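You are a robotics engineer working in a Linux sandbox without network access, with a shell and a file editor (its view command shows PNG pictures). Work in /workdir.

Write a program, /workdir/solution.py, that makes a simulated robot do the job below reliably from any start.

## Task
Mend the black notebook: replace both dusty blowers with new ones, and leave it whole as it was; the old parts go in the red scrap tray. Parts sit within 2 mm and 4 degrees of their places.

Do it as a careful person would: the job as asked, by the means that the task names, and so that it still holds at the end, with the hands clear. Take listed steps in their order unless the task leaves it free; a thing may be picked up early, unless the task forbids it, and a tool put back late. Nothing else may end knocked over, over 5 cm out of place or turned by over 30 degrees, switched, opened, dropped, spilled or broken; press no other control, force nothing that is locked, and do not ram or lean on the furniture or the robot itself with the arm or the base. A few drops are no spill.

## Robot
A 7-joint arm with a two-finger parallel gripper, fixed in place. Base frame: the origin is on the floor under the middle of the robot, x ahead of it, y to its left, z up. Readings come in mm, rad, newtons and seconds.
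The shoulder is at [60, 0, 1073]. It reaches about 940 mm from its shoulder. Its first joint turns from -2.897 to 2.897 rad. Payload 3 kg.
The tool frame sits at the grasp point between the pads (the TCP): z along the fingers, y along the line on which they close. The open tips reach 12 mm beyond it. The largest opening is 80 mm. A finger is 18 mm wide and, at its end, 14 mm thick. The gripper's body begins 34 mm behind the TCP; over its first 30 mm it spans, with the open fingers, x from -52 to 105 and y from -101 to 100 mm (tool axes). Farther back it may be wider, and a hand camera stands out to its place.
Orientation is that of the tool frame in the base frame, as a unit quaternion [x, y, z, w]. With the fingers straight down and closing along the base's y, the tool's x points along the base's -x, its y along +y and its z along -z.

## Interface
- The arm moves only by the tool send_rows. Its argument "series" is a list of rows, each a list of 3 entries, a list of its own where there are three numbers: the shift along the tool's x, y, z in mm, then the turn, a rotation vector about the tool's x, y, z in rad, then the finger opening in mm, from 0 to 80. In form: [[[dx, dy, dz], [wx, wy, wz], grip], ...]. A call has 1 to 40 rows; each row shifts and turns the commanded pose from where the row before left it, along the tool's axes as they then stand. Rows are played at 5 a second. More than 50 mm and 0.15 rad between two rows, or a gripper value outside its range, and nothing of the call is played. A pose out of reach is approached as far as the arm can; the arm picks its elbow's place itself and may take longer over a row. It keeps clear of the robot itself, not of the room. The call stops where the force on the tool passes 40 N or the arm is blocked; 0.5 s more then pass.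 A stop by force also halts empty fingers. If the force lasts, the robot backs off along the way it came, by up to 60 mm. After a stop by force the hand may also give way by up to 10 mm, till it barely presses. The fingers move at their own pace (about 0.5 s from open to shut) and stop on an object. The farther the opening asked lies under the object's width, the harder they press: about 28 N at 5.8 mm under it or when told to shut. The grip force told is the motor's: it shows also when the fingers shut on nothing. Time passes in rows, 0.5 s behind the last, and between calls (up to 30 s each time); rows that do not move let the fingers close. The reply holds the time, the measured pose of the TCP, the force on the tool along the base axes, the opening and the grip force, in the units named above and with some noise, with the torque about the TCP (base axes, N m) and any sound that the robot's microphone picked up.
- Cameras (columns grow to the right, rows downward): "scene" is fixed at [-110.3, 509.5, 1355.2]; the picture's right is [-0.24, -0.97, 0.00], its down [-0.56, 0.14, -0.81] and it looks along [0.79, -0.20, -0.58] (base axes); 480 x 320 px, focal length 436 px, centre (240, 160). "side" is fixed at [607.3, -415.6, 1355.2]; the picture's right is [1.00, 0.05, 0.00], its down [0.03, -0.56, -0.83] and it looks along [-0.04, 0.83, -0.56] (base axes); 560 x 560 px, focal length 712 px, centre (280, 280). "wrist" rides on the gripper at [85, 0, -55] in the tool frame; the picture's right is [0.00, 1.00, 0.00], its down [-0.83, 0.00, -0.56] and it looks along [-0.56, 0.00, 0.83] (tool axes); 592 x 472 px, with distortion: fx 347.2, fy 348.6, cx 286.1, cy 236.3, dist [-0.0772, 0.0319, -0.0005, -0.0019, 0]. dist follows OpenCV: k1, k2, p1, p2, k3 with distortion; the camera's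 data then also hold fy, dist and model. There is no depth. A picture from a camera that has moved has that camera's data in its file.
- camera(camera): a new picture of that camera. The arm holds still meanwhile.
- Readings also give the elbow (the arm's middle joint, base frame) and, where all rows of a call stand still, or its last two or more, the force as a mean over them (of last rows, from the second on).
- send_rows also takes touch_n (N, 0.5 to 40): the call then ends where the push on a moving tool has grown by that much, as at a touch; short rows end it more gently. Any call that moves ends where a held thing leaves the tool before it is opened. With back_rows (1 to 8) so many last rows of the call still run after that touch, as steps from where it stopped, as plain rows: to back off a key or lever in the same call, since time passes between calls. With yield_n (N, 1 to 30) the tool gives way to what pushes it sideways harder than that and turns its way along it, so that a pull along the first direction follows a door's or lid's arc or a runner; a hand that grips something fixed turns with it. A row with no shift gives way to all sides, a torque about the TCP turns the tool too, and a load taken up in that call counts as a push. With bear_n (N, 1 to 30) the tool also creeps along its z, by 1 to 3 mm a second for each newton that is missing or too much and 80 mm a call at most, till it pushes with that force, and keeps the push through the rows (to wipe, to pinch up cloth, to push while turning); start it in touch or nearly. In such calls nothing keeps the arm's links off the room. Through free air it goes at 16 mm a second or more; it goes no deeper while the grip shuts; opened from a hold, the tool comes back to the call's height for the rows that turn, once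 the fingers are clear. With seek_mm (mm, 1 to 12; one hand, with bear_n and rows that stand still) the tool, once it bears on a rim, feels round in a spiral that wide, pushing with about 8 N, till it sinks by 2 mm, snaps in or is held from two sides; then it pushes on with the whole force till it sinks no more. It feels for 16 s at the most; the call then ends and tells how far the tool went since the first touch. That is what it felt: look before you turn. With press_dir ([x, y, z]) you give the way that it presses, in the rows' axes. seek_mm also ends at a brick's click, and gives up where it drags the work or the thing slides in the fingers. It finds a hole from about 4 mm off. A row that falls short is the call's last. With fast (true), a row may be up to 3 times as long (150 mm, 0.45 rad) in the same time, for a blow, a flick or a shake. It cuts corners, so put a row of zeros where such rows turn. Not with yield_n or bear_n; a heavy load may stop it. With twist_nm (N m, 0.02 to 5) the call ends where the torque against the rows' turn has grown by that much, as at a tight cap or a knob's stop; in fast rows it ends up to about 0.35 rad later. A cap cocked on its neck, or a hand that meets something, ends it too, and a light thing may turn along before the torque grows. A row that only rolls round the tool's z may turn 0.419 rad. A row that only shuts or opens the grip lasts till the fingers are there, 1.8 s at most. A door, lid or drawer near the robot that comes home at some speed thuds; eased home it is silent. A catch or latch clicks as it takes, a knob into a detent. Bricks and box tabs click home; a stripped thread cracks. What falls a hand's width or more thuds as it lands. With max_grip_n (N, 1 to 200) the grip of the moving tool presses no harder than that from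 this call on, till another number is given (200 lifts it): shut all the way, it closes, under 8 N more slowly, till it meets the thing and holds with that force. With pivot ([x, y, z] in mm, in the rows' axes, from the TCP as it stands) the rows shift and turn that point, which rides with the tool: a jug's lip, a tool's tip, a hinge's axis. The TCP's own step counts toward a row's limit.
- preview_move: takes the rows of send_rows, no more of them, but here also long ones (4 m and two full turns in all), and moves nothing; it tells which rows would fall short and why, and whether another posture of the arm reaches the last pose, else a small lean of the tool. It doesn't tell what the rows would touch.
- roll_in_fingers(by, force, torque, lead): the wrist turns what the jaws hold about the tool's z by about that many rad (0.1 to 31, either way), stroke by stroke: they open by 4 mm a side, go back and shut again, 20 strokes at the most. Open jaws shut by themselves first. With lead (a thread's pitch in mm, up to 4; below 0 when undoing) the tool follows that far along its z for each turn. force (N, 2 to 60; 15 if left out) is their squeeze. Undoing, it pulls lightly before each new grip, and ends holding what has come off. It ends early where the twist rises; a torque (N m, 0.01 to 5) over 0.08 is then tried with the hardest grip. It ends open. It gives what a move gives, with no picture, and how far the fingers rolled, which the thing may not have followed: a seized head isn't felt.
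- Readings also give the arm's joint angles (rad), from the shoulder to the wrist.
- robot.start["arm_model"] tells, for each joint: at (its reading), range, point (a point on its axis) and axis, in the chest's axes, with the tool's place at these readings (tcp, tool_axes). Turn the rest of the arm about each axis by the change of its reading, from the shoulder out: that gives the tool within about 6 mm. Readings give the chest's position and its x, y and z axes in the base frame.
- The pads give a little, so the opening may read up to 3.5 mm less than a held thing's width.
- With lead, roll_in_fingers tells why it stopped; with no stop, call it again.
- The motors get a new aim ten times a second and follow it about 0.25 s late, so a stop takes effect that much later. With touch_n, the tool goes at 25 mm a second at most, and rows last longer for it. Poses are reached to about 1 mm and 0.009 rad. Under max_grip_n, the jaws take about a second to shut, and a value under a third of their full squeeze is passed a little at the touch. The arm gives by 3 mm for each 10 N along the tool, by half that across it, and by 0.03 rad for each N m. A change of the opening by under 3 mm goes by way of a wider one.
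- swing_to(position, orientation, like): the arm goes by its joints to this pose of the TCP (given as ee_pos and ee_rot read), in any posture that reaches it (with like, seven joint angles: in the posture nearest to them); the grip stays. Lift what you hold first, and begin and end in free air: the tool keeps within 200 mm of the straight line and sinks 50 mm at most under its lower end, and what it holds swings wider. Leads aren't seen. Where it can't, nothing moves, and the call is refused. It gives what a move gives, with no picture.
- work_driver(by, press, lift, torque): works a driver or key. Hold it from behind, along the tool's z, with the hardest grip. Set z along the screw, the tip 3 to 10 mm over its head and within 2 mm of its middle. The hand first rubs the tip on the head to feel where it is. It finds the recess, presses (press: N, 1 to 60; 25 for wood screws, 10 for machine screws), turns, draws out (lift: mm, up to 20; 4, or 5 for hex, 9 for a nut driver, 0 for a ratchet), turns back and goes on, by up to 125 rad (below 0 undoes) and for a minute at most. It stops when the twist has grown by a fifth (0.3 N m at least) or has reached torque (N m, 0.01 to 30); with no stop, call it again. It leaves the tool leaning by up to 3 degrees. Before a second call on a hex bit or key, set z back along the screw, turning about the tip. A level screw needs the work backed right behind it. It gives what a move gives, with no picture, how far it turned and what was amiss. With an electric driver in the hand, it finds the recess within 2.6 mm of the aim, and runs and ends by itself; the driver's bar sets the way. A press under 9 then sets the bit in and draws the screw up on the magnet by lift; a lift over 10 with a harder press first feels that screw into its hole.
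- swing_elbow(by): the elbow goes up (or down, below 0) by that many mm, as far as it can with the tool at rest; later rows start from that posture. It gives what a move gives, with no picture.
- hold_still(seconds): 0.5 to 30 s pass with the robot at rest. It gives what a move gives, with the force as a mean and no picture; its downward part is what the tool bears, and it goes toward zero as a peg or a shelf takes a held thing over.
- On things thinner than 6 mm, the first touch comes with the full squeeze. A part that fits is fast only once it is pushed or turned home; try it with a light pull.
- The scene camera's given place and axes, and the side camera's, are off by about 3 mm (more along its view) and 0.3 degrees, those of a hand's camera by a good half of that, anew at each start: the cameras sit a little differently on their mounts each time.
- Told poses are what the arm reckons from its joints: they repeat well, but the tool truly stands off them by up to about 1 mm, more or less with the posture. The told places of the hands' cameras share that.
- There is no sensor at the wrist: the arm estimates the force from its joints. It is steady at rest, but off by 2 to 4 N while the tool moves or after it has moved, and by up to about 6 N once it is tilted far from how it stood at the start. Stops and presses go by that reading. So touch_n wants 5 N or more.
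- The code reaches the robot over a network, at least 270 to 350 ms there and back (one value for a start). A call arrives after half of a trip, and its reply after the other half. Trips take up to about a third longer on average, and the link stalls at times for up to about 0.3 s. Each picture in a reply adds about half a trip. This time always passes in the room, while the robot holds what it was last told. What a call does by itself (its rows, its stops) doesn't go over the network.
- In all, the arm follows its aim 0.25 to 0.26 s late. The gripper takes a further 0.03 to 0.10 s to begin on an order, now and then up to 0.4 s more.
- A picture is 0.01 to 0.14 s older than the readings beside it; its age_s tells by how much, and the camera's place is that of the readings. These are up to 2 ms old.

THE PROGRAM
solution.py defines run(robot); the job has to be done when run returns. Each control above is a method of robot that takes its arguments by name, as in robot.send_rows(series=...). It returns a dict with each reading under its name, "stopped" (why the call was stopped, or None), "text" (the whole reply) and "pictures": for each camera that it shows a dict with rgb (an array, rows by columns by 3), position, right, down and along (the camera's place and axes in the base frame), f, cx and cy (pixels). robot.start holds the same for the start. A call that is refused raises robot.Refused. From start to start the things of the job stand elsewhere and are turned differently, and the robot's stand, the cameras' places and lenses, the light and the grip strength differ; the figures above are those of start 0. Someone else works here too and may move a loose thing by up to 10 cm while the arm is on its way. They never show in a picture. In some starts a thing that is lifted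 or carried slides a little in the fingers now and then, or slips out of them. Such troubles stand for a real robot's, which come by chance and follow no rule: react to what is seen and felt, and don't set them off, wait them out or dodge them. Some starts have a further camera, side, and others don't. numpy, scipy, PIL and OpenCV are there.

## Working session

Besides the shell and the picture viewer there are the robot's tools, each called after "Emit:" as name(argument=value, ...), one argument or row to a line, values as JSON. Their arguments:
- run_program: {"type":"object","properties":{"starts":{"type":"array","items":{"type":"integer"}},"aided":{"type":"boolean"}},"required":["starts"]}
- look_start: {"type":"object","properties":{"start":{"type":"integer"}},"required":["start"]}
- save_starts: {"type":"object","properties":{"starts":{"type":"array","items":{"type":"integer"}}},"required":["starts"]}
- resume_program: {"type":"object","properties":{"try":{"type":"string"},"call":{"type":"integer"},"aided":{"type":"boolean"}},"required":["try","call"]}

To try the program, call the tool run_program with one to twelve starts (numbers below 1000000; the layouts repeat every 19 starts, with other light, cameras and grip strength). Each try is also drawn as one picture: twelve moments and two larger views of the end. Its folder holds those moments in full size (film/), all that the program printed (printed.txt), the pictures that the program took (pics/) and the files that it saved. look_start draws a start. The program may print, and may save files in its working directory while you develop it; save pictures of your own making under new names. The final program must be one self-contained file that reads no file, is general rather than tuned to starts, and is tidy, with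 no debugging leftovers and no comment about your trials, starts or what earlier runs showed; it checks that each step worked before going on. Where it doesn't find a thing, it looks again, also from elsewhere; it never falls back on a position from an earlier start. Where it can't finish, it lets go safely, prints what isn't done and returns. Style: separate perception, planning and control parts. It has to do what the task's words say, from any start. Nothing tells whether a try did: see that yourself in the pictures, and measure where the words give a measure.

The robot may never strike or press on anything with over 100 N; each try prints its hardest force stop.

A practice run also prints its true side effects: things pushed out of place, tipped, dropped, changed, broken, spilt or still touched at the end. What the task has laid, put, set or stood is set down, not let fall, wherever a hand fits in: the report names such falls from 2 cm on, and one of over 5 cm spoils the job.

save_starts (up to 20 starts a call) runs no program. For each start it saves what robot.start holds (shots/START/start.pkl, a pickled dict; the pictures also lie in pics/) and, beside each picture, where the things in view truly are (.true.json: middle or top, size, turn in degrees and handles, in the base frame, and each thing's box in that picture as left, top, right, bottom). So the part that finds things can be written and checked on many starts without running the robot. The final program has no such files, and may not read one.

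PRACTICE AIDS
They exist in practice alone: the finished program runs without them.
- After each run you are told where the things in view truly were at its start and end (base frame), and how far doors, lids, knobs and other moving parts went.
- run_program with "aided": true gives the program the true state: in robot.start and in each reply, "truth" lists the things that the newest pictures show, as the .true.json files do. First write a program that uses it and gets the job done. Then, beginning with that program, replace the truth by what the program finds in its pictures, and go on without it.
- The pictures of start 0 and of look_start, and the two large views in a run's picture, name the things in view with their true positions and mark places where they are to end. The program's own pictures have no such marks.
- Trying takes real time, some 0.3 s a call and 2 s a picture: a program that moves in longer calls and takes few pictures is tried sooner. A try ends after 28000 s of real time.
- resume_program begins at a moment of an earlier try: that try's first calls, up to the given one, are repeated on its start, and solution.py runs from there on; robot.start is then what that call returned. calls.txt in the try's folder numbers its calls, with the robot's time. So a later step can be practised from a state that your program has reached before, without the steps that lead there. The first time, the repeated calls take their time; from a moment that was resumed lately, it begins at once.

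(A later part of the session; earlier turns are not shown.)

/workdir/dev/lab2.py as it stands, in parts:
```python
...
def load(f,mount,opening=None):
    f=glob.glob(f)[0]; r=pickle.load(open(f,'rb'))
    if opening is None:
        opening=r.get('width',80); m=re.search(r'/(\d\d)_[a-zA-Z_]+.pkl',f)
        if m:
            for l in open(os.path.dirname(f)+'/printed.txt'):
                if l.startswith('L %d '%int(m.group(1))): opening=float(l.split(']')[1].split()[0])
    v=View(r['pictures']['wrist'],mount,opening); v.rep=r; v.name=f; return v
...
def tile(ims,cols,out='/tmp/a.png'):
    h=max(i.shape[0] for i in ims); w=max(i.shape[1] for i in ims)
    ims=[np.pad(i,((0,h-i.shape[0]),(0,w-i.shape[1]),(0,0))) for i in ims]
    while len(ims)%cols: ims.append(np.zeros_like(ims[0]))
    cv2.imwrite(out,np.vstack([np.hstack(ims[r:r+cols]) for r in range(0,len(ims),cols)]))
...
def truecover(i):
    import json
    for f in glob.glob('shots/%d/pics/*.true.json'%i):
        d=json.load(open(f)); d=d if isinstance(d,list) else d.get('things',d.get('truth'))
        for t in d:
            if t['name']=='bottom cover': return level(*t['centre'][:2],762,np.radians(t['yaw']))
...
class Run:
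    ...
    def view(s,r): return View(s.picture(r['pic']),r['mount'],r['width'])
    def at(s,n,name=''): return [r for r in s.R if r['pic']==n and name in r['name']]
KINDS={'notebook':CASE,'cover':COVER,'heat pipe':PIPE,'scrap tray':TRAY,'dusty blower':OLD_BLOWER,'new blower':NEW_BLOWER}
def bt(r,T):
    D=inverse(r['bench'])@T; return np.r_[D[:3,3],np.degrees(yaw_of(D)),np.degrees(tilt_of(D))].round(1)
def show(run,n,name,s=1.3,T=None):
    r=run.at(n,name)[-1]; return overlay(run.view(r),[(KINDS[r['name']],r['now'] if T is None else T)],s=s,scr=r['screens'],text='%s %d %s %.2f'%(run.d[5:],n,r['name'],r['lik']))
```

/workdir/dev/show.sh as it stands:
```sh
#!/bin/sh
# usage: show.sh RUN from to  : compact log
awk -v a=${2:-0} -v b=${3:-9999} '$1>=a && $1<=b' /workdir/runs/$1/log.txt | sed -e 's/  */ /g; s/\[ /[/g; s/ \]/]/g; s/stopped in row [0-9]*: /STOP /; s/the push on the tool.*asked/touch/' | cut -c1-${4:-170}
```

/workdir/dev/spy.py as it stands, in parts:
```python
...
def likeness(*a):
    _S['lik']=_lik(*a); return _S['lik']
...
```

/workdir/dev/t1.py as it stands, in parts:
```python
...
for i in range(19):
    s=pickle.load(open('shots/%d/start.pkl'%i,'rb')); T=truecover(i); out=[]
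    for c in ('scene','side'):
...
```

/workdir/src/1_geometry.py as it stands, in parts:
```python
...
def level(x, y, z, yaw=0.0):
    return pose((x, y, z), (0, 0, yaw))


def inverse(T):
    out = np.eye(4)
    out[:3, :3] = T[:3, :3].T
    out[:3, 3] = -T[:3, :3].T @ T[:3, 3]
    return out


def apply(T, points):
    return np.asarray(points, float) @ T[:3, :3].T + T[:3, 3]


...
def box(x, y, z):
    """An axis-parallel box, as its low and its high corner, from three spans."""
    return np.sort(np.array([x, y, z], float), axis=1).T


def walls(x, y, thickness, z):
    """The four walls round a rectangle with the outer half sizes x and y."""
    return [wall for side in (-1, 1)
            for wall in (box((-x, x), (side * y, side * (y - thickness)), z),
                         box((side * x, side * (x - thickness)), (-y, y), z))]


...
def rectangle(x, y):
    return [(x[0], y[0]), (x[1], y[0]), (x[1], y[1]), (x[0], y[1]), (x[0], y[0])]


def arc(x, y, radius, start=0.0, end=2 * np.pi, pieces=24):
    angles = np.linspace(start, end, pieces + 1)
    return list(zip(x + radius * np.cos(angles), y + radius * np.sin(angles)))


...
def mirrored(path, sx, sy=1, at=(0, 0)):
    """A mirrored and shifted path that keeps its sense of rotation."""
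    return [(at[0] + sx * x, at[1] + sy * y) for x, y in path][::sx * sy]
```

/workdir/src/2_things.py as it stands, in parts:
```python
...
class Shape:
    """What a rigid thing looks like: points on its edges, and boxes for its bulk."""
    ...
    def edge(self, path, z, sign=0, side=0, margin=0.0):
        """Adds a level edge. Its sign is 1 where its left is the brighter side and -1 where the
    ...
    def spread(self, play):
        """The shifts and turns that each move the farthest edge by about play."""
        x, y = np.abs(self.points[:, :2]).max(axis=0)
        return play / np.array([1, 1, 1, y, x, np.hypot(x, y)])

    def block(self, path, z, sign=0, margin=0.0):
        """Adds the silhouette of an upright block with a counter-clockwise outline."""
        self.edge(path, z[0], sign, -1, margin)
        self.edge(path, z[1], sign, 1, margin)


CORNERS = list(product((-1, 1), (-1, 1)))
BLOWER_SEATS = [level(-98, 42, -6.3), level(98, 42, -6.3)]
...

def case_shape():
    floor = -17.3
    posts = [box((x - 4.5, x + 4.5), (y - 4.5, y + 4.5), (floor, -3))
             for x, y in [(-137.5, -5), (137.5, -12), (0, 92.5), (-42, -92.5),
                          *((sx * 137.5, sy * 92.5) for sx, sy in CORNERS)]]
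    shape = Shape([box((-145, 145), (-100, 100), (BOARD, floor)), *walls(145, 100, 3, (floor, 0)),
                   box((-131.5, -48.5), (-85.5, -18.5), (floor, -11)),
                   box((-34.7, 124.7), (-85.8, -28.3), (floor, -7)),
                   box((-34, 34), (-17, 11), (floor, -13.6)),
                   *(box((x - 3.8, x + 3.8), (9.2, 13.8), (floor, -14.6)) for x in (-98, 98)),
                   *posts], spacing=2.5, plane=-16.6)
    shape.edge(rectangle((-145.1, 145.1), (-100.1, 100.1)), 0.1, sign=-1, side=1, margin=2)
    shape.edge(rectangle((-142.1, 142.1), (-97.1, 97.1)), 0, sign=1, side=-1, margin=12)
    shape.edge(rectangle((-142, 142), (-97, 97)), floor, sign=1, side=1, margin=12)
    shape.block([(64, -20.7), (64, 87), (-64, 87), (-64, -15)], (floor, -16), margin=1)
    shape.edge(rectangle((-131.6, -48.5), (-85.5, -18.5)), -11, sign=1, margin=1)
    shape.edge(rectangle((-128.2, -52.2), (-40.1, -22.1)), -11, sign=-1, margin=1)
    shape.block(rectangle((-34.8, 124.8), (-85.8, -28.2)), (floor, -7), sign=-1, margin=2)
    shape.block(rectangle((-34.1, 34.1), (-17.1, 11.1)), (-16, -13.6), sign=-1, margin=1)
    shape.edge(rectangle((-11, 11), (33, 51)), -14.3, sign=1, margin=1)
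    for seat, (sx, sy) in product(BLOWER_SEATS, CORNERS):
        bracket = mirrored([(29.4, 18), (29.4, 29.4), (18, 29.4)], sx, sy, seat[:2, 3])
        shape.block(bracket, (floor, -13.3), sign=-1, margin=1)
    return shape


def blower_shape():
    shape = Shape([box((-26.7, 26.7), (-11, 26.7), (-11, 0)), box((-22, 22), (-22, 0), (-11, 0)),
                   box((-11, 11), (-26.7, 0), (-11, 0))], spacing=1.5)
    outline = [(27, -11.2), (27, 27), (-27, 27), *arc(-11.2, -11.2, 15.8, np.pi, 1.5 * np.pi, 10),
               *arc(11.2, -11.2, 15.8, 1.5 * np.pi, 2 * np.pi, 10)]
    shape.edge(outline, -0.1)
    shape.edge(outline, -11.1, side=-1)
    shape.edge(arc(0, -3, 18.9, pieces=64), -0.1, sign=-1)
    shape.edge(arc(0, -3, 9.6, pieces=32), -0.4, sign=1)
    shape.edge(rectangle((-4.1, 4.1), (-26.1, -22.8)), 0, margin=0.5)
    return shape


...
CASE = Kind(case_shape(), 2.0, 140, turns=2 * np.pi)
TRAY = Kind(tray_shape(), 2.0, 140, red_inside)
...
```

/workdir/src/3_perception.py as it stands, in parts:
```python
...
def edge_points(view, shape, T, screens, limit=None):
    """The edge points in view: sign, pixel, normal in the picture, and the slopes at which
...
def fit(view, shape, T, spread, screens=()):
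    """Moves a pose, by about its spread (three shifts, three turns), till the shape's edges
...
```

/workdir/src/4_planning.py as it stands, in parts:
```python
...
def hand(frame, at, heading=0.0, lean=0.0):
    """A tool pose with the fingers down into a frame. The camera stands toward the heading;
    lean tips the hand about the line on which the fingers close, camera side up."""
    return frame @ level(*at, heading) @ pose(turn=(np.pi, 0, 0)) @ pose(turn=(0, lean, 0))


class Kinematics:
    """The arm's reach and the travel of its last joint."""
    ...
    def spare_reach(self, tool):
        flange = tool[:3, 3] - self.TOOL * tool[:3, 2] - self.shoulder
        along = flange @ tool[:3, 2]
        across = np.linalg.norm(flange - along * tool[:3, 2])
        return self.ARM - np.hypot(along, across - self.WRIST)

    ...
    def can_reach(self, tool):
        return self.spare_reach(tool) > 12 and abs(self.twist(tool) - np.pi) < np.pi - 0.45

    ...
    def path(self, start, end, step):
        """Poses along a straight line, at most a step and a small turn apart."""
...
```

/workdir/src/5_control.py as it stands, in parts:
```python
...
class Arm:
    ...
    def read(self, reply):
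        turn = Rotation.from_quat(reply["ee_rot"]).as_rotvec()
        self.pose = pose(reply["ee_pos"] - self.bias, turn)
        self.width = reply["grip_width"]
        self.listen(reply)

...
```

```bash
cd /workdir; cat > /tmp/v.py <<'E'
import sys; sys.path.insert(0,'dev')
from lab2 import *
r=Run('014_start2')
print([(x['pic'],x['name'][:5],round(x['lik'],2)) for x in r.R if x['name']=='notebook'])
ns=[x['pic'] for x in r.R if x['name']=='notebook']
tile([show(r,n,'notebook',1.3) for n in (ns[0],ns[2],ns[4],ns[-1])],2)
E
python3 /tmp/v.py
```

```text
[(45, 'noteb', np.float32(0.79)), (122, 'noteb', np.float32(0.81)), (125, 'noteb', np.float32(0.81)), (142, 'noteb', np.float32(0.78)), (145, 'noteb', np.float32(0.77)), (162, 'noteb', np.float32(0.75)), (165, 'noteb', np.float32(0.77)), (174, 'noteb', np.float32(0.84)), (176, 'noteb', np.float32(0.81))]
```

View /tmp/a.png

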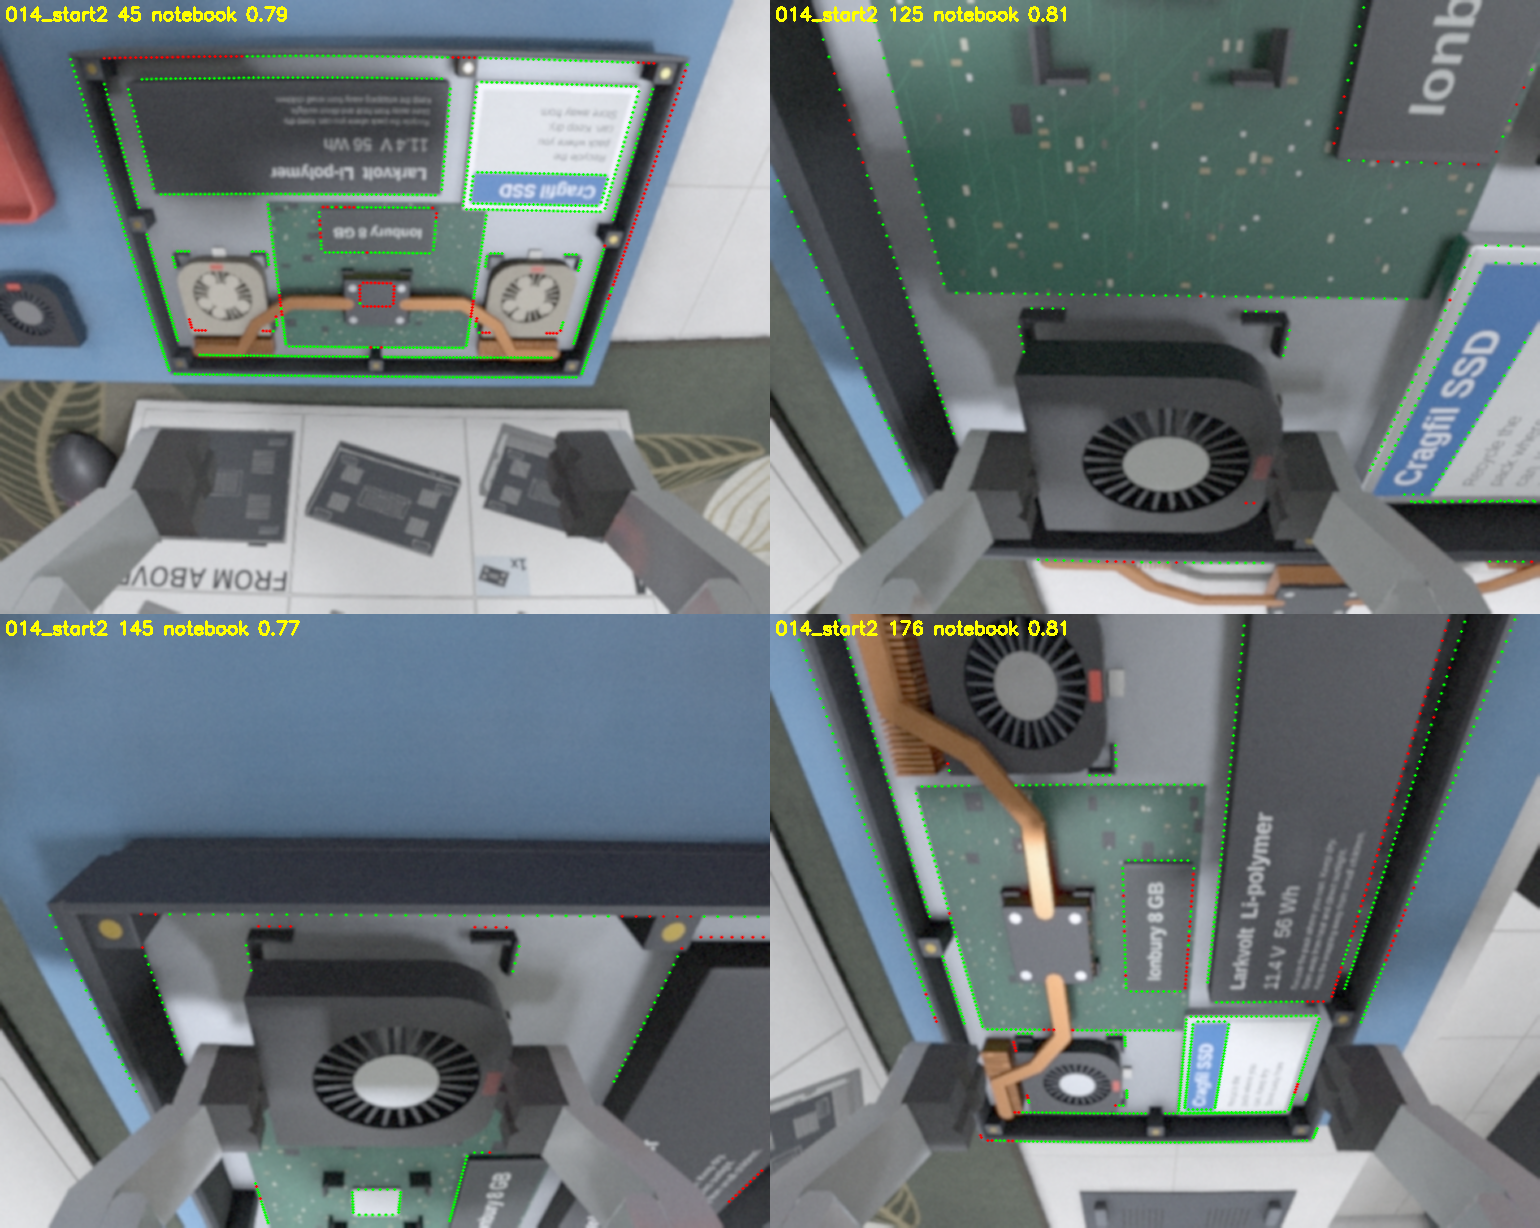

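```bash
cd /workdir; python3 - <<'E'
import re
s=open('src/2_things.py').read()
a=s.index('def case_shape():'); b=s.index('def blower_shape():')
new='''def case_shape():
    floor = -17.3
    posts = [(-137.5, -5), (137.5, -12), (0, 92.5), (-42, -92.5),
             *((sx * 137.5, sy * 92.5) for sx, sy in CORNERS)]
    shape = Shape([box((-145, 145), (-100, 100), (-26, floor)), *walls(145, 100, 3, (floor, 0)),
                   box((-131.5, -48.5), (-85.5, -18.5), (floor, -11)),
                   box((-34.7, 124.7), (-85.8, -28.3), (floor, -7)),
                   box((-34, 34), (-17, 11), (floor, -13.6)),
                   *(box((x - 3.8, x + 3.8), (9.2, 13.8), (floor, -14.6)) for x in (-98, 98)),
                   *(box((x - 4.5, x + 4.5), (y - 4.5, y + 4.5), (floor, -3)) for x, y in posts)],
                  spacing=2.5, plane=-16.6)
    outside = rectangle((-145.1, 145.1), (-100.1, 100.1))
    shape.block(outside, (-26, 0.1), sign=-1, margin=2)
    shape.edge(outside, 0.3, sign=1, side=-1, margin=2)
    shape.edge(rectangle((-142.1, 142.1), (-97.1, 97.1)), 0, sign=1, side=-1, margin=12)
    shape.edge(rectangle((-142, 142), (-97, 97)), floor, sign=1, side=1, margin=12)
    shape.block([(64, -20.7), (64, 87), (-64, 87), (-64, -15)], (floor, -16), margin=1)
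    shape.edge(rectangle((-131.6, -48.5), (-85.5, -18.5)), -11, sign=1, margin=1)
    shape.edge(rectangle((-128.2, -52.2), (-40.1, -22.1)), -11, sign=-1, margin=1)
    shape.block(rectangle((-34.8, 124.8), (-85.8, -28.2)), (floor, -7), sign=-1, margin=2)
    shape.block(rectangle((-34.1, 34.1), (-17.1, 11.1)), (-16, -13.6), sign=-1, margin=1)
    shape.edge(rectangle((-11, 11), (33, 51)), -14.3, sign=1, margin=1)
    for x, y in posts:
        shape.edge(arc(x, y, 2.1, pieces=16), -2.5, sign=1)
    bracket = [(29.4, 19.4), (29.4, 29.4), (19.4, 29.4), (19.4, 27.55), (27.55, 27.55),
               (27.55, 19.4), (29.4, 19.4)]
    for seat, (sx, sy) in product(BLOWER_SEATS, CORNERS):
        shape.block(mirrored(bracket, sx, sy, seat[:2, 3]), (floor, -13.7), sign=-1, margin=0.5)
    return shape


'''
open('src/2_things.py','w').write(s[:a]+new+s[b:])
E
cat > /tmp/v.py <<'E'
import sys; sys.path.insert(0,'dev')
from lab2 import *
ims=[]
for name in ['011_start0','014_start1','014_start2','014_start8','014_start10','014_start15']:
    r=Run(name)
    out=[]
    for x in r.R:
        if x['name']=='notebook' and x['what']=='follow':
            v=r.view(x); sp=CASE.shape.spread(2.); sp[3:5]=.002
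            scr=x['screens']
            T=fit(v,CASE.shape,x['was'],sp,scr); l=likeness(v,CASE,T,scr)
            tool=bt(x,v.tool)
            print(name,x['pic'],'tool',tool[:3].round(0),'old %.2f'%x['lik'],bt(x,x['now'])[:4],'new %.2f'%l,bt(x,T)[:4])
E
python3 /tmp/v.py
```

```text
011_start0 100 tool [-98.  41.   8.] old 0.80 [ 0.1 -0.1  0.5 -0.1] new 0.78 [ 0.1 -0.1  0.5 -0.1]
011_start0 103 tool [-98.  41.   9.] old 0.79 [ 0.1 -0.3  0.7 -0.1] new 0.78 [ 0.1 -0.2  0.7 -0. ]
011_start0 120 tool [98. 41. 24.] old 0.79 [ 0.3 -0.2  0.5  0. ] new 0.79 [-0.2 -0.2  0.4  0.1]
011_start0 123 tool [99. 42.  8.] old 0.76 [ 0.7 -0.1  0.6  0.1] new 0.76 [-0.1 -0.1  0.4  0.1]
011_start0 140 tool [ 1. 41. 24.] old 0.80 [-0.1 -0.4  0.3  0.1] new 0.80 [-0.1 -0.4  0.3  0.1]
011_start0 143 tool [-0. 42.  8.] old 0.76 [-0.1 -0.2  0.4  0. ] new 0.75 [-0.1 -0.2  0.4  0. ]
011_start0 159 tool [-1. 41. 24.] old 0.76 [-0.1 -3.2  0.3  0. ] new 0.76 [-0.1 -3.2  0.3 -0. ]
011_start0 162 tool [-0. 39.  8.] old 0.75 [-0.1 -3.3  0.3  0. ] new 0.74 [-0.1 -3.2  0.3 -0. ]
011_start0 171 tool [ -0. -32. 174.] old 0.86 [-0.4 -3.5  0.1 -0.1] new 0.80 [-0.3 -3.5  0.1 -0.1]
011_start0 173 tool [30. -3. 90.] old 0.86 [-0.3 -3.4  0.6  0. ] new 0.84 [-0.3 -3.4  0.7  0. ]
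014_start1 129 tool [-97.  42.   8.] old 0.81 [ 0.5 -0.2  0.6  0.1] new 0.80 [ 0.5 -0.2  0.6  0.1]
014_start1 132 tool [-97.  42.   8.] old 0.81 [ 0.4 -0.1  0.6  0.1] new 0.79 [ 0.5 -0.1  0.6  0. ]
014_start1 149 tool [93. 42. 21.] old 0.66 [ 0.1 -0.4  0.4  0.1] new 0.72 [ 0.1 -0.3  0.4  0.1]
014_start1 152 tool [92. 42.  6.] old 0.65 [-0.1 -0.3  0.3  0.1] new 0.69 [-0.1 -0.3  0.4  0.1]
014_start1 159 tool [93. 41.  5.] old 0.64 [-0.2 -0.1  0.5  0.1] new 0.68 [-0.1 -0.   0.5  0.1]
014_start1 161 tool [92. 42.  6.] old 0.66 [-0.1 -0.3  0.5  0.2] new 0.70 [-0.1 -0.3  0.5  0.2]
014_start1 181 tool [97. 42.  8.] old 0.79 [ 0.9 -0.2  0.8  0.1] new 0.76 [ 0.2 -0.2  0.6  0.2]
014_start1 184 tool [100.  42.   8.] old 0.76 [ 3.  -0.2  0.8  0.1] new 0.76 [ 0.3 -0.2  0.7  0.2]
014_start1 201 tool [101.  42.   9.] old 0.78 [0.8 0.9 0.8 0.6] new 0.75 [-1.9  0.9  0.8  0.7]
014_start1 204 tool [99. 43.  7.] old 0.77 [1.  0.9 0.6 0.7] new 0.75 [-1.7  0.9  0.6  0.7]
014_start1 221 tool [97. 44.  8.] old 0.76 [0.5 0.8 0.7 0.6] new 0.75 [-2.2  0.8  0.6  0.6]
014_start1 224 tool [98. 44.  7.] old 0.78 [0.7 0.9 0.6 0.6] new 0.75 [-2.   1.   0.6  0.6]
014_start1 241 tool [98. 44.  9.] old 0.80 [ 1.3 -0.4  0.8  0.2] new 0.76 [-1.4 -0.4  0.7  0.3]
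014_start1 244 tool [99. 42.  7.] old 0.75 [ 1.1 -0.5  0.5  0.3] new 0.75 [-1.6 -0.5  0.5  0.3]
014_start1 252 tool [98. 41.  7.] old 0.75 [ 2.1 -1.7  0.8 -0.1] new 0.76 [-0.6 -1.6  0.8 -0.1]
014_start1 254 tool [100.  41.   8.] old 0.76 [ 2.1 -1.6  0.6 -0.1] new 0.75 [-0.6 -1.6  0.6 -0.1]
014_start1 272 tool [ 1. 41. 24.] old 0.78 [-0.7 -1.6  0.7 -0.2] new 0.78 [-0.7 -1.6  0.7 -0.2]
014_start1 275 tool [-1. 40.  8.] old 0.81 [-0.7 -1.8  0.8 -0.1] new 0.79 [-0.7 -1.8  0.8 -0.1]
014_start1 291 tool [-1. 40. 25.] old 0.78 [-0.7 -1.6  0.7 -0.1] new 0.78 [-0.7 -1.6  0.7 -0.1]
014_start1 294 tool [-1. 41.  8.] old 0.81 [-0.9 -1.6  0.7 -0.1] new 0.79 [-0.9 -1.6  0.7 -0.1]
014_start1 303 tool [ -1. -30. 175.] old 0.88 [-1.3 -1.8  0.1 -0.2] new 0.85 [-1.3 -1.8  0.1 -0.1]
014_start1 305 tool [29. -1. 90.] old 0.90 [-1.1 -1.7  0.6 -0.1] new 0.87 [-1.1 -1.7  0.6 -0.1]
014_start2 122 tool [-98.  40.   9.] old 0.81 [ 0.2 -0.8  0.7 -0.1] new 0.79 [ 0.2 -0.8  0.7 -0.1]
014_start2 125 tool [-98.  42.   9.] old 0.81 [ 0.6 -0.7  0.9 -0.1] new 0.79 [ 0.6 -0.6  0.9 -0.1]
014_start2 142 tool [99. 41. 24.] old 0.78 [ 0.9 -0.6  1.1  0. ] new 0.78 [ 0.3 -0.6  0.9  0. ]
014_start2 145 tool [99. 41.  8.] old 0.77 [ 1.4 -0.8  0.7 -0. ] new 0.76 [ 0.6 -0.8  0.6 -0. ]
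014_start2 162 tool [ 1. 43. 24.] old 0.75 [ 0.8 -1.1  0.7  0.1] new 0.75 [ 0.8 -1.   0.7  0.1]
014_start2 165 tool [ 1. 42.  9.] old 0.77 [ 0.8 -1.   0.7 -0. ] new 0.76 [ 0.8 -0.9  0.7 -0. ]
014_start2 174 tool [  0. -29. 175.] old 0.84 [-0.3 -1.1 -0.1 -0.1] new 0.78 [-0.3 -1.1 -0.  -0.1]
014_start2 176 tool [30. -0. 90.] old 0.81 [ 0.3 -1.2  0.4 -0.1] new 0.79 [ 0.3 -1.2  0.4 -0.1]
014_start8 108 tool [-98.  41.   8.] old 0.79 [ 0.4 -0.6  1.1  0.1] new 0.78 [ 0.4 -0.6  1.1  0.1]
014_start8 110 tool [-98.  41.   8.] old 0.79 [ 0.4 -0.6  1.1  0.1] new 0.77 [ 0.4 -0.6  1.1  0.1]
014_start8 132 tool [99. 41. 24.] old 0.81 [ 0.9 -0.8  0.8  0.2] new 0.79 [ 0.4 -0.7  0.7  0.2]
014_start8 135 tool [99. 40.  8.] old 0.78 [ 0.8 -0.9  0.9  0.2] new 0.75 [ 0.1 -0.9  0.7  0.2]
014_start8 152 tool [-0. 41. 24.] old 0.77 [ 0.3 -1.   0.6  0.1] new 0.77 [ 0.3 -1.   0.6  0.1]
014_start8 155 tool [ 0. 40.  8.] old 0.81 [ 0.3 -1.3  0.6  0.1] new 0.79 [ 0.3 -1.2  0.6  0.1]
014_start8 164 tool [ -0. -30. 175.] old 0.88 [-0.1 -1.1  0.2 -0. ] new 0.82 [-0.1 -1.1  0.2 -0. ]
014_start8 166 tool [30. -0. 92.] old 0.87 [ 0.1 -1.4  0.6  0.1] new 0.85 [ 0.1 -1.4  0.6  0.1]
014_start10 184 tool [-188.    7.   16.] old 0.18 [-89.9 -38.9  -0.1  -0.2] new 0.17 [-90.8 -40.    0.6  -2.5]
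014_start10 184 tool [-188.    7.   16.] old 0.21 [-89.9 -38.9  -0.1  -0.2] new 0.17 [-90.8 -40.    0.6  -2.5]
014_start10 206 tool [-148.   32.   20.] old 0.86 [-47.3  -5.8   0.3   2.6] new 0.85 [-47.3  -5.8   0.3   2.6]
014_start10 209 tool [-149.   31.    8.] old 0.82 [-47.1  -5.9   0.4   2.6] new 0.81 [-47.1  -5.9   0.4   2.6]
014_start10 230 tool [49. 41. 24.] old 0.79 [-46.5  -6.    0.8   2.6] new 0.73 [-47.   -5.9   0.7   2.6]
014_start10 233 tool [50. 41.  9.] old 0.79 [-44.2  -6.    0.3   2.6] new 0.73 [-47.   -6.2   0.3   2.7]
014_start10 241 tool [54. 38.  7.] old 0.73 [-43.7  -7.1   0.6   2.3] new 0.73 [-46.5  -7.2   0.6   2.3]
014_start10 244 tool [53. 39.  7.] old 0.80 [-45.7  -6.9   0.8   2.2] new 0.70 [-46.4  -7.    0.6   2.3]
014_start10 261 tool [-48.  35.  24.] old 0.74 [-46.6  -7.2   0.3   2.1] new 0.74 [-46.6  -7.2   0.3   2.1]
014_start10 264 tool [-48.  34.   8.] old 0.75 [-46.6  -7.3   0.5   2.2] new 0.72 [-46.6  -7.2   0.5   2.2]
014_start10 273 tool [-47. -36. 176.] old 0.88 [-46.4  -7.1   0.7   2.1] new 0.82 [-46.4  -7.1   0.7   2.1]
014_start10 275 tool [-16.  -6.  91.] old 0.90 [-46.3  -7.2   0.3   2.1] new 0.88 [-46.3  -7.2   0.3   2.1]
014_start15 133 tool [-98.  41.   7.] old 0.81 [ 0.3 -0.4  0.5  0. ] new 0.79 [ 0.3 -0.4  0.5  0. ]
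014_start15 135 tool [-98.  42.   7.] old 0.81 [ 0.3 -0.4  0.4  0. ] new 0.79 [ 0.3 -0.4  0.4  0. ]
014_start15 176 tool [98. 42. 24.] old 0.84 [ 0.1 -0.4  0.3  0. ] new 0.84 [ 0.1 -0.4  0.3  0. ]
014_start15 179 tool [98. 42.  7.] old 0.86 [ 0.1 -0.5  0.3  0. ] new 0.85 [ 0.1 -0.5  0.3  0. ]
014_start15 196 tool [-1. 43. 24.] old 0.73 [ 2.2 -1.   0.1 -0.1] new 0.73 [ 2.2 -1.   0.1 -0.2]
014_start15 199 tool [ 2. 42.  8.] old 0.75 [ 2.4 -0.8  0.2 -0.1] new 0.73 [ 2.4 -0.7  0.2 -0.1]
014_start15 208 tool [  3. -29. 175.] old 0.84 [ 2.3 -0.5 -0.1 -0.2] new 0.74 [ 2.3 -0.5 -0.  -0.2]
014_start15 210 tool [32. -0. 90.] old 0.84 [ 2.6 -0.4  0.3 -0.1] new 0.81 [ 2.6 -0.4  0.3 -0.1]
```

```bash
cd /workdir; cat > /tmp/v.py <<'E'
import sys; sys.path.insert(0,'dev')
from lab2 import *
ims=[]
for name in ['011_start0','014_start1','014_start2','014_start8','014_start10','014_start15','014_start16']:
    r=Run(name)
    for x in r.R:
        if x['name']=='scrap tray' and x['what']=='follow':
            v=r.view(x)
            *p,sl=edge_points(v,TRAY.shape,x['now'],x['screens']); cw=np.abs(sl[:,0])>np.abs(sl[:,1])
            print(name,x['pic'],'tool',bt(x,v.tool).round(0),'%.2f'%x['lik'],bt(x,x['now'])[:4],cw.sum(),(~cw).sum())
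            if x['lik']<.68 and x['play']==2: ims.append(show(r,x['pic'],'tray',1.0))
tile(ims[:6],3)
E
python3 /tmp/v.py
```

```text
011_start0 68 tool [248. -75.  18. -90.   1.] 0.79 [290.2 -74.8  -4.1  -0. ] 45 100
011_start0 84 tool [332. -75.  13.  -0.   0.] 0.79 [290.4 -74.8  -4.   -0. ] 39 91
011_start0 195 tool [ 290. -103.  175.  -90.    0.] 0.90 [290.3 -75.   -3.7  -0. ] 160 185
014_start1 72 tool [248. -76.  20.   0.   0.] 0.00 [289.6 -74.9  -3.9  -0. ] 6 135
014_start1 72 tool [248. -76.  20.   0.   0.] 0.51 [289.6 -74.9  -3.9  -0. ] 6 135
014_start1 93 tool [248. -75.  14. -90.   0.] 0.88 [290.1 -74.4  -3.9   0. ] 45 101
014_start1 111 tool [332. -74.  14.  -0.   0.] 0.78 [290.3 -74.9  -3.3   0. ] 39 95
014_start1 327 tool [ 290. -105.  175.  -90.    0.] 0.97 [289.7 -75.1  -3.8   0. ] 160 185
014_start2 86 tool [247. -74.  18.   0.   0.] 0.75 [288.8 -75.6  -2.5  -0.1] 33 130
014_start2 104 tool [331. -74.  15.   0.   0.] 0.78 [290.2 -74.5  -3.5  -0. ] 39 97
014_start2 198 tool [ 290. -104.  175.  -90.    0.] 0.84 [289.5 -74.6  -4.2  -0. ] 160 185
014_start8 72 tool [247. -76.  18.   0.   0.] 0.61 [290.2 -75.2  -3.5  -0. ] 13 131
014_start8 90 tool [333. -75.  14.  -0.   0.] 0.80 [290.1 -75.   -3.3   0. ] 39 92
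014_start8 188 tool [ 290. -104.  176.  -90.    0.] 0.89 [289.8 -74.7  -3.8  -0. ] 160 185
014_start10 99 tool [248. -74.  19.  -0.   0.] 0.59 [290.4 -74.9  -3.9  -0. ] 12 117
014_start10 166 tool [333. -74.  14. -90.   0.] 0.82 [290.  -75.7  -3.8   0.2] 46 98
014_start10 297 tool [ 290. -106.  175.  -90.    0.] 0.86 [290.3 -74.9  -3.4   0. ] 160 185
014_start15 73 tool [238. -49.  17.   1.   0.] 0.74 [280.6 -49.6  -4.    0.8] 16 134
014_start15 91 tool [322. -48.  14.   1.   1.] 0.86 [280.9 -49.6  -3.9   0.8] 39 93
014_start15 232 tool [281. -77. 176. -90.   0.] 0.83 [280.8 -49.8  -4.    0.8] 160 185
014_start16 73 tool [248. -75.  17.   1.   1.] 0.76 [289.7 -75.1  -4.   -0. ] 17 133
014_start16 91 tool [332. -75.  14.   0.   0.] 0.81 [290.1 -74.9  -4.    0. ] 39 95
```

View /tmp/a.png

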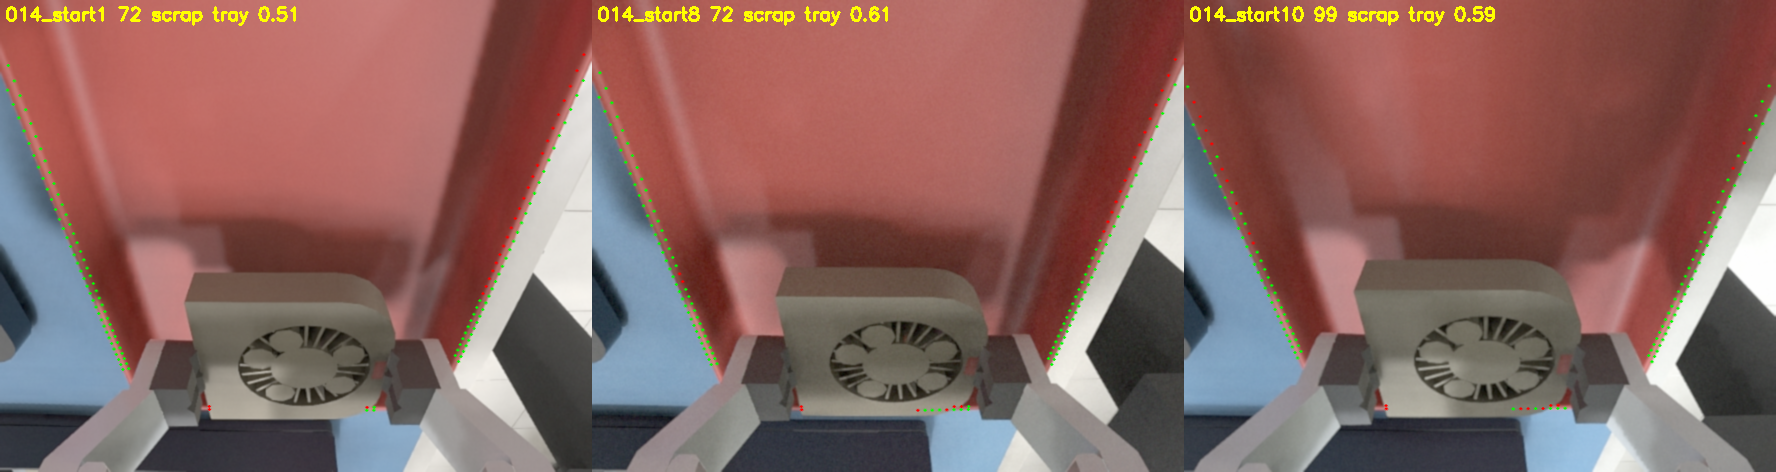

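```bash
cd /workdir; for r in 011_start0 014_start2 014_start8 014_start10 014_start15; do echo == $r; dev/show.sh $r 0 999 130 | grep -B1 -A1 "heard: snap" | grep -v "^--" | grep -v SEE | cut -c1-120; done
```

```text
== 011_start0
125 mv 4 [98.4 42.3 0.4 0.3 0.5] w 52.9 F [-3.7 0.7 3.4] 
126 mv 1 [98.1 41.9 -0.5 0.3 0.4] w 52.9 F [-1. 1.3 -1.9] heard: snap
127 mv 3 [99. 42.4 0.4 0.3 0.9] w 64.9 F [-0.4 0.3 0.5] 
154 mv 6 {'touch_n': 7} [-0.2 38.7 -0. 0.2 0.2] w 44.6 F [-0.4 -0.6 1.1] 
155 mv 3 [-0.2 39.1 0.1 0.2 0.3] w 33.6 F [-0.8 1.9 1.6] heard: snap
156 mv 4 [0.5 39.3 8.3 0.2 0.3] w 33.6 F [0.7 -1.1 -2.2] heard: pop
== 014_start2
126 mv 8 {'touch_n': 7} [-98.5 41.9 -0.1 0.2 0.6] w 52.9 F [-0.3 -1.1 4.] heard: snap STOP the force on the tool changed
127 mv 3 {'max_grip_n': 10} [-98.6 41.8 0. 0.2 0.9] w 53.4 F [2.3 2. 1.9] 
146 mv 8 {'touch_n': 7} [98.5 41.9 -0.3 0.2 0.7] w 52.9 F [0.7 -0.1 2.6] heard: snap STOP the force on the tool changed 
147 mv 3 {'max_grip_n': 10} [98.5 41.9 -0.3 0.1 0.4] w 53.4 F [-0.5 2.2 3.2] 
166 mv 8 {'touch_n': 7} [-0.2 41.6 0.6 -0. 0.2] w 33.8 F [-1.8 0.9 2.8] heard: snap STOP the force on the tool changed b
167 mv 3 {'max_grip_n': 10} [-0.2 41.6 0.6 -0. 0.3] w 33.8 F [-0.2 -0.2 3.3] 
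190 mv 8 {'touch_n': 7} [-0.1 -0.4 13.2 0.1 0.2] w 43.7 F [-0.7 -0.8 -3.5] heard: snap STOP the force on the tool change
191 mv 3 {'max_grip_n': 10} [-0.2 -0.5 13.4 0.1 0.3] w 43.9 F [-0.4 0.2 0.] 
== 014_start8
111 mv 8 {'touch_n': 7} [-97.4 40.5 -0.9 0.4 1.4] w 52.9 F [0.2 1.2 -0.3] heard: snap STOP the force on the tool changed
112 mv 3 {'max_grip_n': 10} [-97.5 40.5 -0.9 0.5 1.4] w 53.4 F [-1.5 1.2 0.9] 
136 mv 8 {'touch_n': 7} [98.6 40.6 -0.6 0.1 0.6] w 52.8 F [-1.2 0.7 1.7] heard: snap STOP the force on the tool changed 
137 mv 3 {'max_grip_n': 10} [98.6 40.5 -0.6 0.1 0.6] w 53.4 F [-1.6 3.2 2.3] 
156 mv 8 {'touch_n': 7} [-0.2 39.8 0.1 0.2 0.1] w 33.4 F [0.5 1. -2.9] heard: snap STOP the force on the tool changed by
157 mv 3 {'max_grip_n': 10} [-0.2 39.8 0.1 0.2 0.1] w 33.8 F [-0.1 1. -2.] 
180 mv 8 {'touch_n': 7} [0.4 -3. 12.9 0.2 0.4] w 43.6 F [3.2 2.6 -3.8] heard: snap STOP the force on the tool changed by
181 mv 3 {'max_grip_n': 10} [0.5 -3. 13. 0.1 0.3] w 43.9 F [0.3 4.1 -1.9] 
== 014_start10
210 mv 8 {'touch_n': 7} [-148.2 31.4 -0.5 2.5 10.2] w 53.2 F [-0.5 -0.6 0.3] heard: snap STOP the force on the tool chan
211 mv 3 {'max_grip_n': 10} [-148.2 31.4 -0.5 2.5 10.4] w 53.5 F [-0.6 -1.4 -0.4] 
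245 mv 8 {'touch_n': 7} [50.9 38.6 -0.9 2.5 3.] w 52.9 F [-0.6 0. 1.4] heard: snap STOP the force on the tool changed by
246 mv 3 {'max_grip_n': 10} [50.9 38.6 -0.9 2.5 2.7] w 53.5 F [-3.2 -1.2 1.2] 
265 mv 8 {'touch_n': 7} [-47.7 34.5 0. 2.3 0.2] w 33.5 F [0.6 0.3 -4.6] heard: snap STOP the force on the tool changed b
266 mv 3 {'max_grip_n': 10} [-47.7 34.5 -0.1 2.3 0.2] w 33.8 F [0.4 -0.7 -3.2] 
289 mv 8 {'touch_n': 7} [-45.5 -7.7 12.8 2. 0.2] w 43.7 F [-0.7 1.1 -6.6] heard: snap STOP the force on the tool changed
290 mv 3 {'max_grip_n': 10} [-45.5 -7.7 12.9 2.1 0.3] w 44.0 F [-0.3 -0.7 -4.8] 
== 014_start15
136 mv 8 {'touch_n': 7} [-97.9 42. -1.2 0.4 0.8] w 53.0 F [-1.1 -0.2 -0.6] heard: snap STOP the force on the tool change
137 mv 3 {'max_grip_n': 10} [-98. 42.1 -1.2 0.3 1.1] w 53.4 F [1.1 -1.7 -0.1] 
180 mv 8 {'touch_n': 7} [98.6 41.8 -1.4 -90. 1.4] w 53.0 F [-0.3 -2.3 1.3] heard: snap STOP the force on the tool change
181 mv 3 {'max_grip_n': 10} [98.5 41.9 -1.4 -89.9 1.6] w 53.4 F [-0.8 -1.7 -0.1] 
200 mv 8 {'touch_n': 7} [2.8 41.7 -0.1 0.2 0.2] w 33.6 F [-0.6 -0.5 -0.7] heard: snap STOP the force on the tool changed
201 mv 3 {'max_grip_n': 10} [2.8 41.7 -0.1 0.2 0.2] w 33.8 F [0.4 -1. -2.3] 
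224 mv 8 {'touch_n': 7} [2.5 -0.2 13. 0.1 0.3] w 43.7 F [0.6 -0.6 -0.9] heard: snap STOP the force on the tool changed b
225 mv 3 {'max_grip_n': 10} [2.5 -0.1 13. -0. 0.2] w 43.9 F [1.1 -4.3 -3.4] 
```

```bash
cd /workdir; cat dev/t5.py | head -60; grep -h "" runs/014_start*/printed.txt | cut -c1-600
```

```text
from pf2 import *
M,_=pickle.load(open('dev/m9.pkl','rb')); C=pickle.load(open('dev/case9.pkl','rb'))
vs=[load(f,M,80) for f in sorted(glob.glob('runs/009_start5/*_D.pkl'))]
Ts=[fit(v,CASE.shape,C,(1,1,1,.002,.002,.004)) for v in vs]
for v,T in list(zip(vs,Ts))[::3]: print(apply(inverse(C),v.camera[:3,3]).round(),(offset(C,T)*MM).round(1))
Ts=[C]*len(vs); scr=[()]*len(vs); sol=CASE.shape.solids
def S(sp=1.5): return Shape(sol,sp)
for (x,y) in [(-137.5,-5),(137.5,-12),(0,92.5),(-42,-92.5),(137.5,92.5),(-137.5,92.5),(137.5,-92.5),(-137.5,-92.5)]:
    def mk(p):
        s=S(); s.edge(arc(p[0],p[1],p[2],pieces=10),p[3],sign=1); return s
    print((x,y),end=' '); paramfit(vs,Ts,scr,mk,[x,y,2,-2.9],sol)
def mk(p):
    s=S(2.5); s.edge(rectangle((-p[0],p[0]),(-p[1],p[1])),p[2],sign=-1,side=-1,margin=8); return s
sol0=sol; sol=sol.copy(); sol[0]=box((-143,143),(-98,98),(-27,-17.3))
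print('bottom',end=' '); paramfit(vs,Ts,scr,mk,[144,99,-28],sol); sol=sol0
def mk(p):
    s=S(2.5); s.edge(rectangle((-p[0],p[0]),(-p[1],p[1])),p[2],sign=1,side=-1,margin=3); return s
print('rim outside',end=' '); paramfit(vs,Ts,scr,mk,[145,100,.1],sol)
def mk(p):
    s=S(2.5); s.edge(rectangle((-p[0],p[0]),(-p[1],p[1])),p[2],sign=-1,side=1,margin=12); return s
print('rim inner from inside',end=' '); paramfit(vs,Ts,scr,mk,[142,97,.1],sol)
def mk(p):
    s=S(1.3); o,i,e,z0,z1=p
    for seat,(sx,sy) in product(BLOWER_SEATS,CORNERS):
        s.block(mirrored([(o,e),(o,o),(e,o),(e,i),(i,i),(i,e),(o,e)],sx,sy,seat[:2,3]),(z0,z1),sign=-1,margin=.5)
    return s
print('brackets',end=' '); paramfit(vs,Ts,scr,mk,[29.4,27.8,19,-17.2,-13.3],sol)
setbacks ['72 the scrap tray was not where it had been', '171 the new blower came loose again', '191 the new blower came loose again', '211 the new blower came loose again', '231 the new blower came loose again', '281 the heat pipe came loose again']
setbacks ['54 a part slipped out of the fingers', '85 a part slipped out of the fingers', '109 the dusty blower was not where it had been', '116 the fingers met something at the dusty blower', '122 the fingers met something at the dusty blower', '127 the dusty blower was not where it had been', '134 the dusty blower was not where it had been', '142 the fingers met something at the dusty blower', '148 the fingers met something at the dusty blower', '154 the fingers met something at the dusty blower', '184 the notebook was not where it had been', '218 the new blower was not where it had been']
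setbacks ['104 the fingers met something at the new blower', '147 the fingers met something at the new blower']
Stopped: the arm fell short. Not done: fit the second new blower; put the heat pipe back; put the cover back; check the scrap tray.
setbacks ['127 the new blower was not where it had been', '145 the new blower was not where it had been', '156 the arm fell short', '157 the arm fell short', '158 the arm fell short', '159 the arm fell short', '160 the arm fell short', '161 the arm fell short', '162 the arm fell short', '163 the arm fell short', '164 the arm fell short']
setbacks ['54 a part slipped out of the fingers']
setbacks ['119 the new blower was not where it had been']
```

```bash
cd /workdir; cat > /tmp/v.py <<'E'
import sys; sys.path.insert(0,'dev')
from lab2 import *
for i in range(19):
    st=pickle.load(open('shots/%d/start.pkl'%i,'rb')); K=Kinematics(st); B=truecover(i)
    sh=apply(inverse(B),K.shoulder)
    row=[]
    for at in [(340,60,-11.4),(240,60,-11.4),(98,42,-6.3),(-98,42,-6.3),(332,-75,-12.6)]:
        best=[]
        for h in (0,np.pi,np.pi/2,-np.pi/2):
            for lean in (0,10,-10,20,-20,30,-30,40):
                t=hand(B@level(*at),(0,0,-5),h,np.radians(lean))@level(0,0,-12)
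                if K.can_reach(t): best.append('%d/%d(%d)'%(np.degrees(h),lean,K.spare_reach(t))); break
        row.append(' '.join(best) if not any('/0(' in b for b in best[:2]) else 'ok'+best[0][best[0].index('('):])
    print(i,sh.round(0),' | '.join(row))
E
python3 /tmp/v.py
```

```text
0 [ -37. -602.  311.] ok(36) | ok(79) | ok(139) | ok(150) | ok(152)
1 [-170. -595.  311.] 0/30(18) 180/-30(18) -90/-20(16) | ok(25) | ok(107) | ok(156) | ok(74)
2 [ -80. -435.  311.] ok(147) | ok(206) | ok(285) | ok(316) | ok(247)
3 [  13. -452.  311.] ok(187) | ok(234) | ok(292) | ok(287) | ok(298)
4 [-120. -545.  311.] ok(38) | ok(93) | ok(171) | ok(209) | ok(144)
5 [ -70. -545.  311.] ok(67) | ok(117) | ok(186) | ok(208) | ok(177)
6 [  13. -453.  311.] ok(187) | ok(234) | ok(292) | ok(287) | ok(298)
7 [-170. -595.  311.] 0/30(18) 180/-30(18) -90/-20(16) | ok(25) | ok(107) | ok(156) | ok(74)
8 [ -30. -385.  311.] ok(216) | ok(272) | ok(346) | ok(359) | ok(315)
9 [ -80. -435.  311.] ok(147) | ok(205) | ok(285) | ok(316) | ok(246)
10 [ -70. -495.  311.] ok(107) | ok(160) | ok(233) | ok(257) | ok(213)
11 [-170. -545.  311.] 0/10(28) 180/-10(28) -90/-10(32) | ok(67) | ok(152) | ok(205) | ok(109)
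12 [ -70. -595.  311.] ok(25) | ok(73) | ok(138) | ok(159) | ok(139)
13 [ -70. -495.  311.] ok(107) | ok(160) | ok(233) | ok(257) | ok(213)
14 [-137. -453.  311.] ok(97) | ok(159) | ok(247) | ok(297) | ok(193)
15 [-120. -545.  311.] ok(38) | ok(93) | ok(170) | ok(208) | ok(144)
16 [-120. -645.  311.] -90/-30(26) | 0/10(21) 180/-10(21) -90/-10(36) | ok(77) | ok(110) | ok(70)
17 [  13. -553.  311.] ok(102) | ok(143) | ok(195) | ok(191) | ok(220)
18 [ -70. -545.  311.] ok(67) | ok(117) | ok(186) | ok(208) | ok(177)
```

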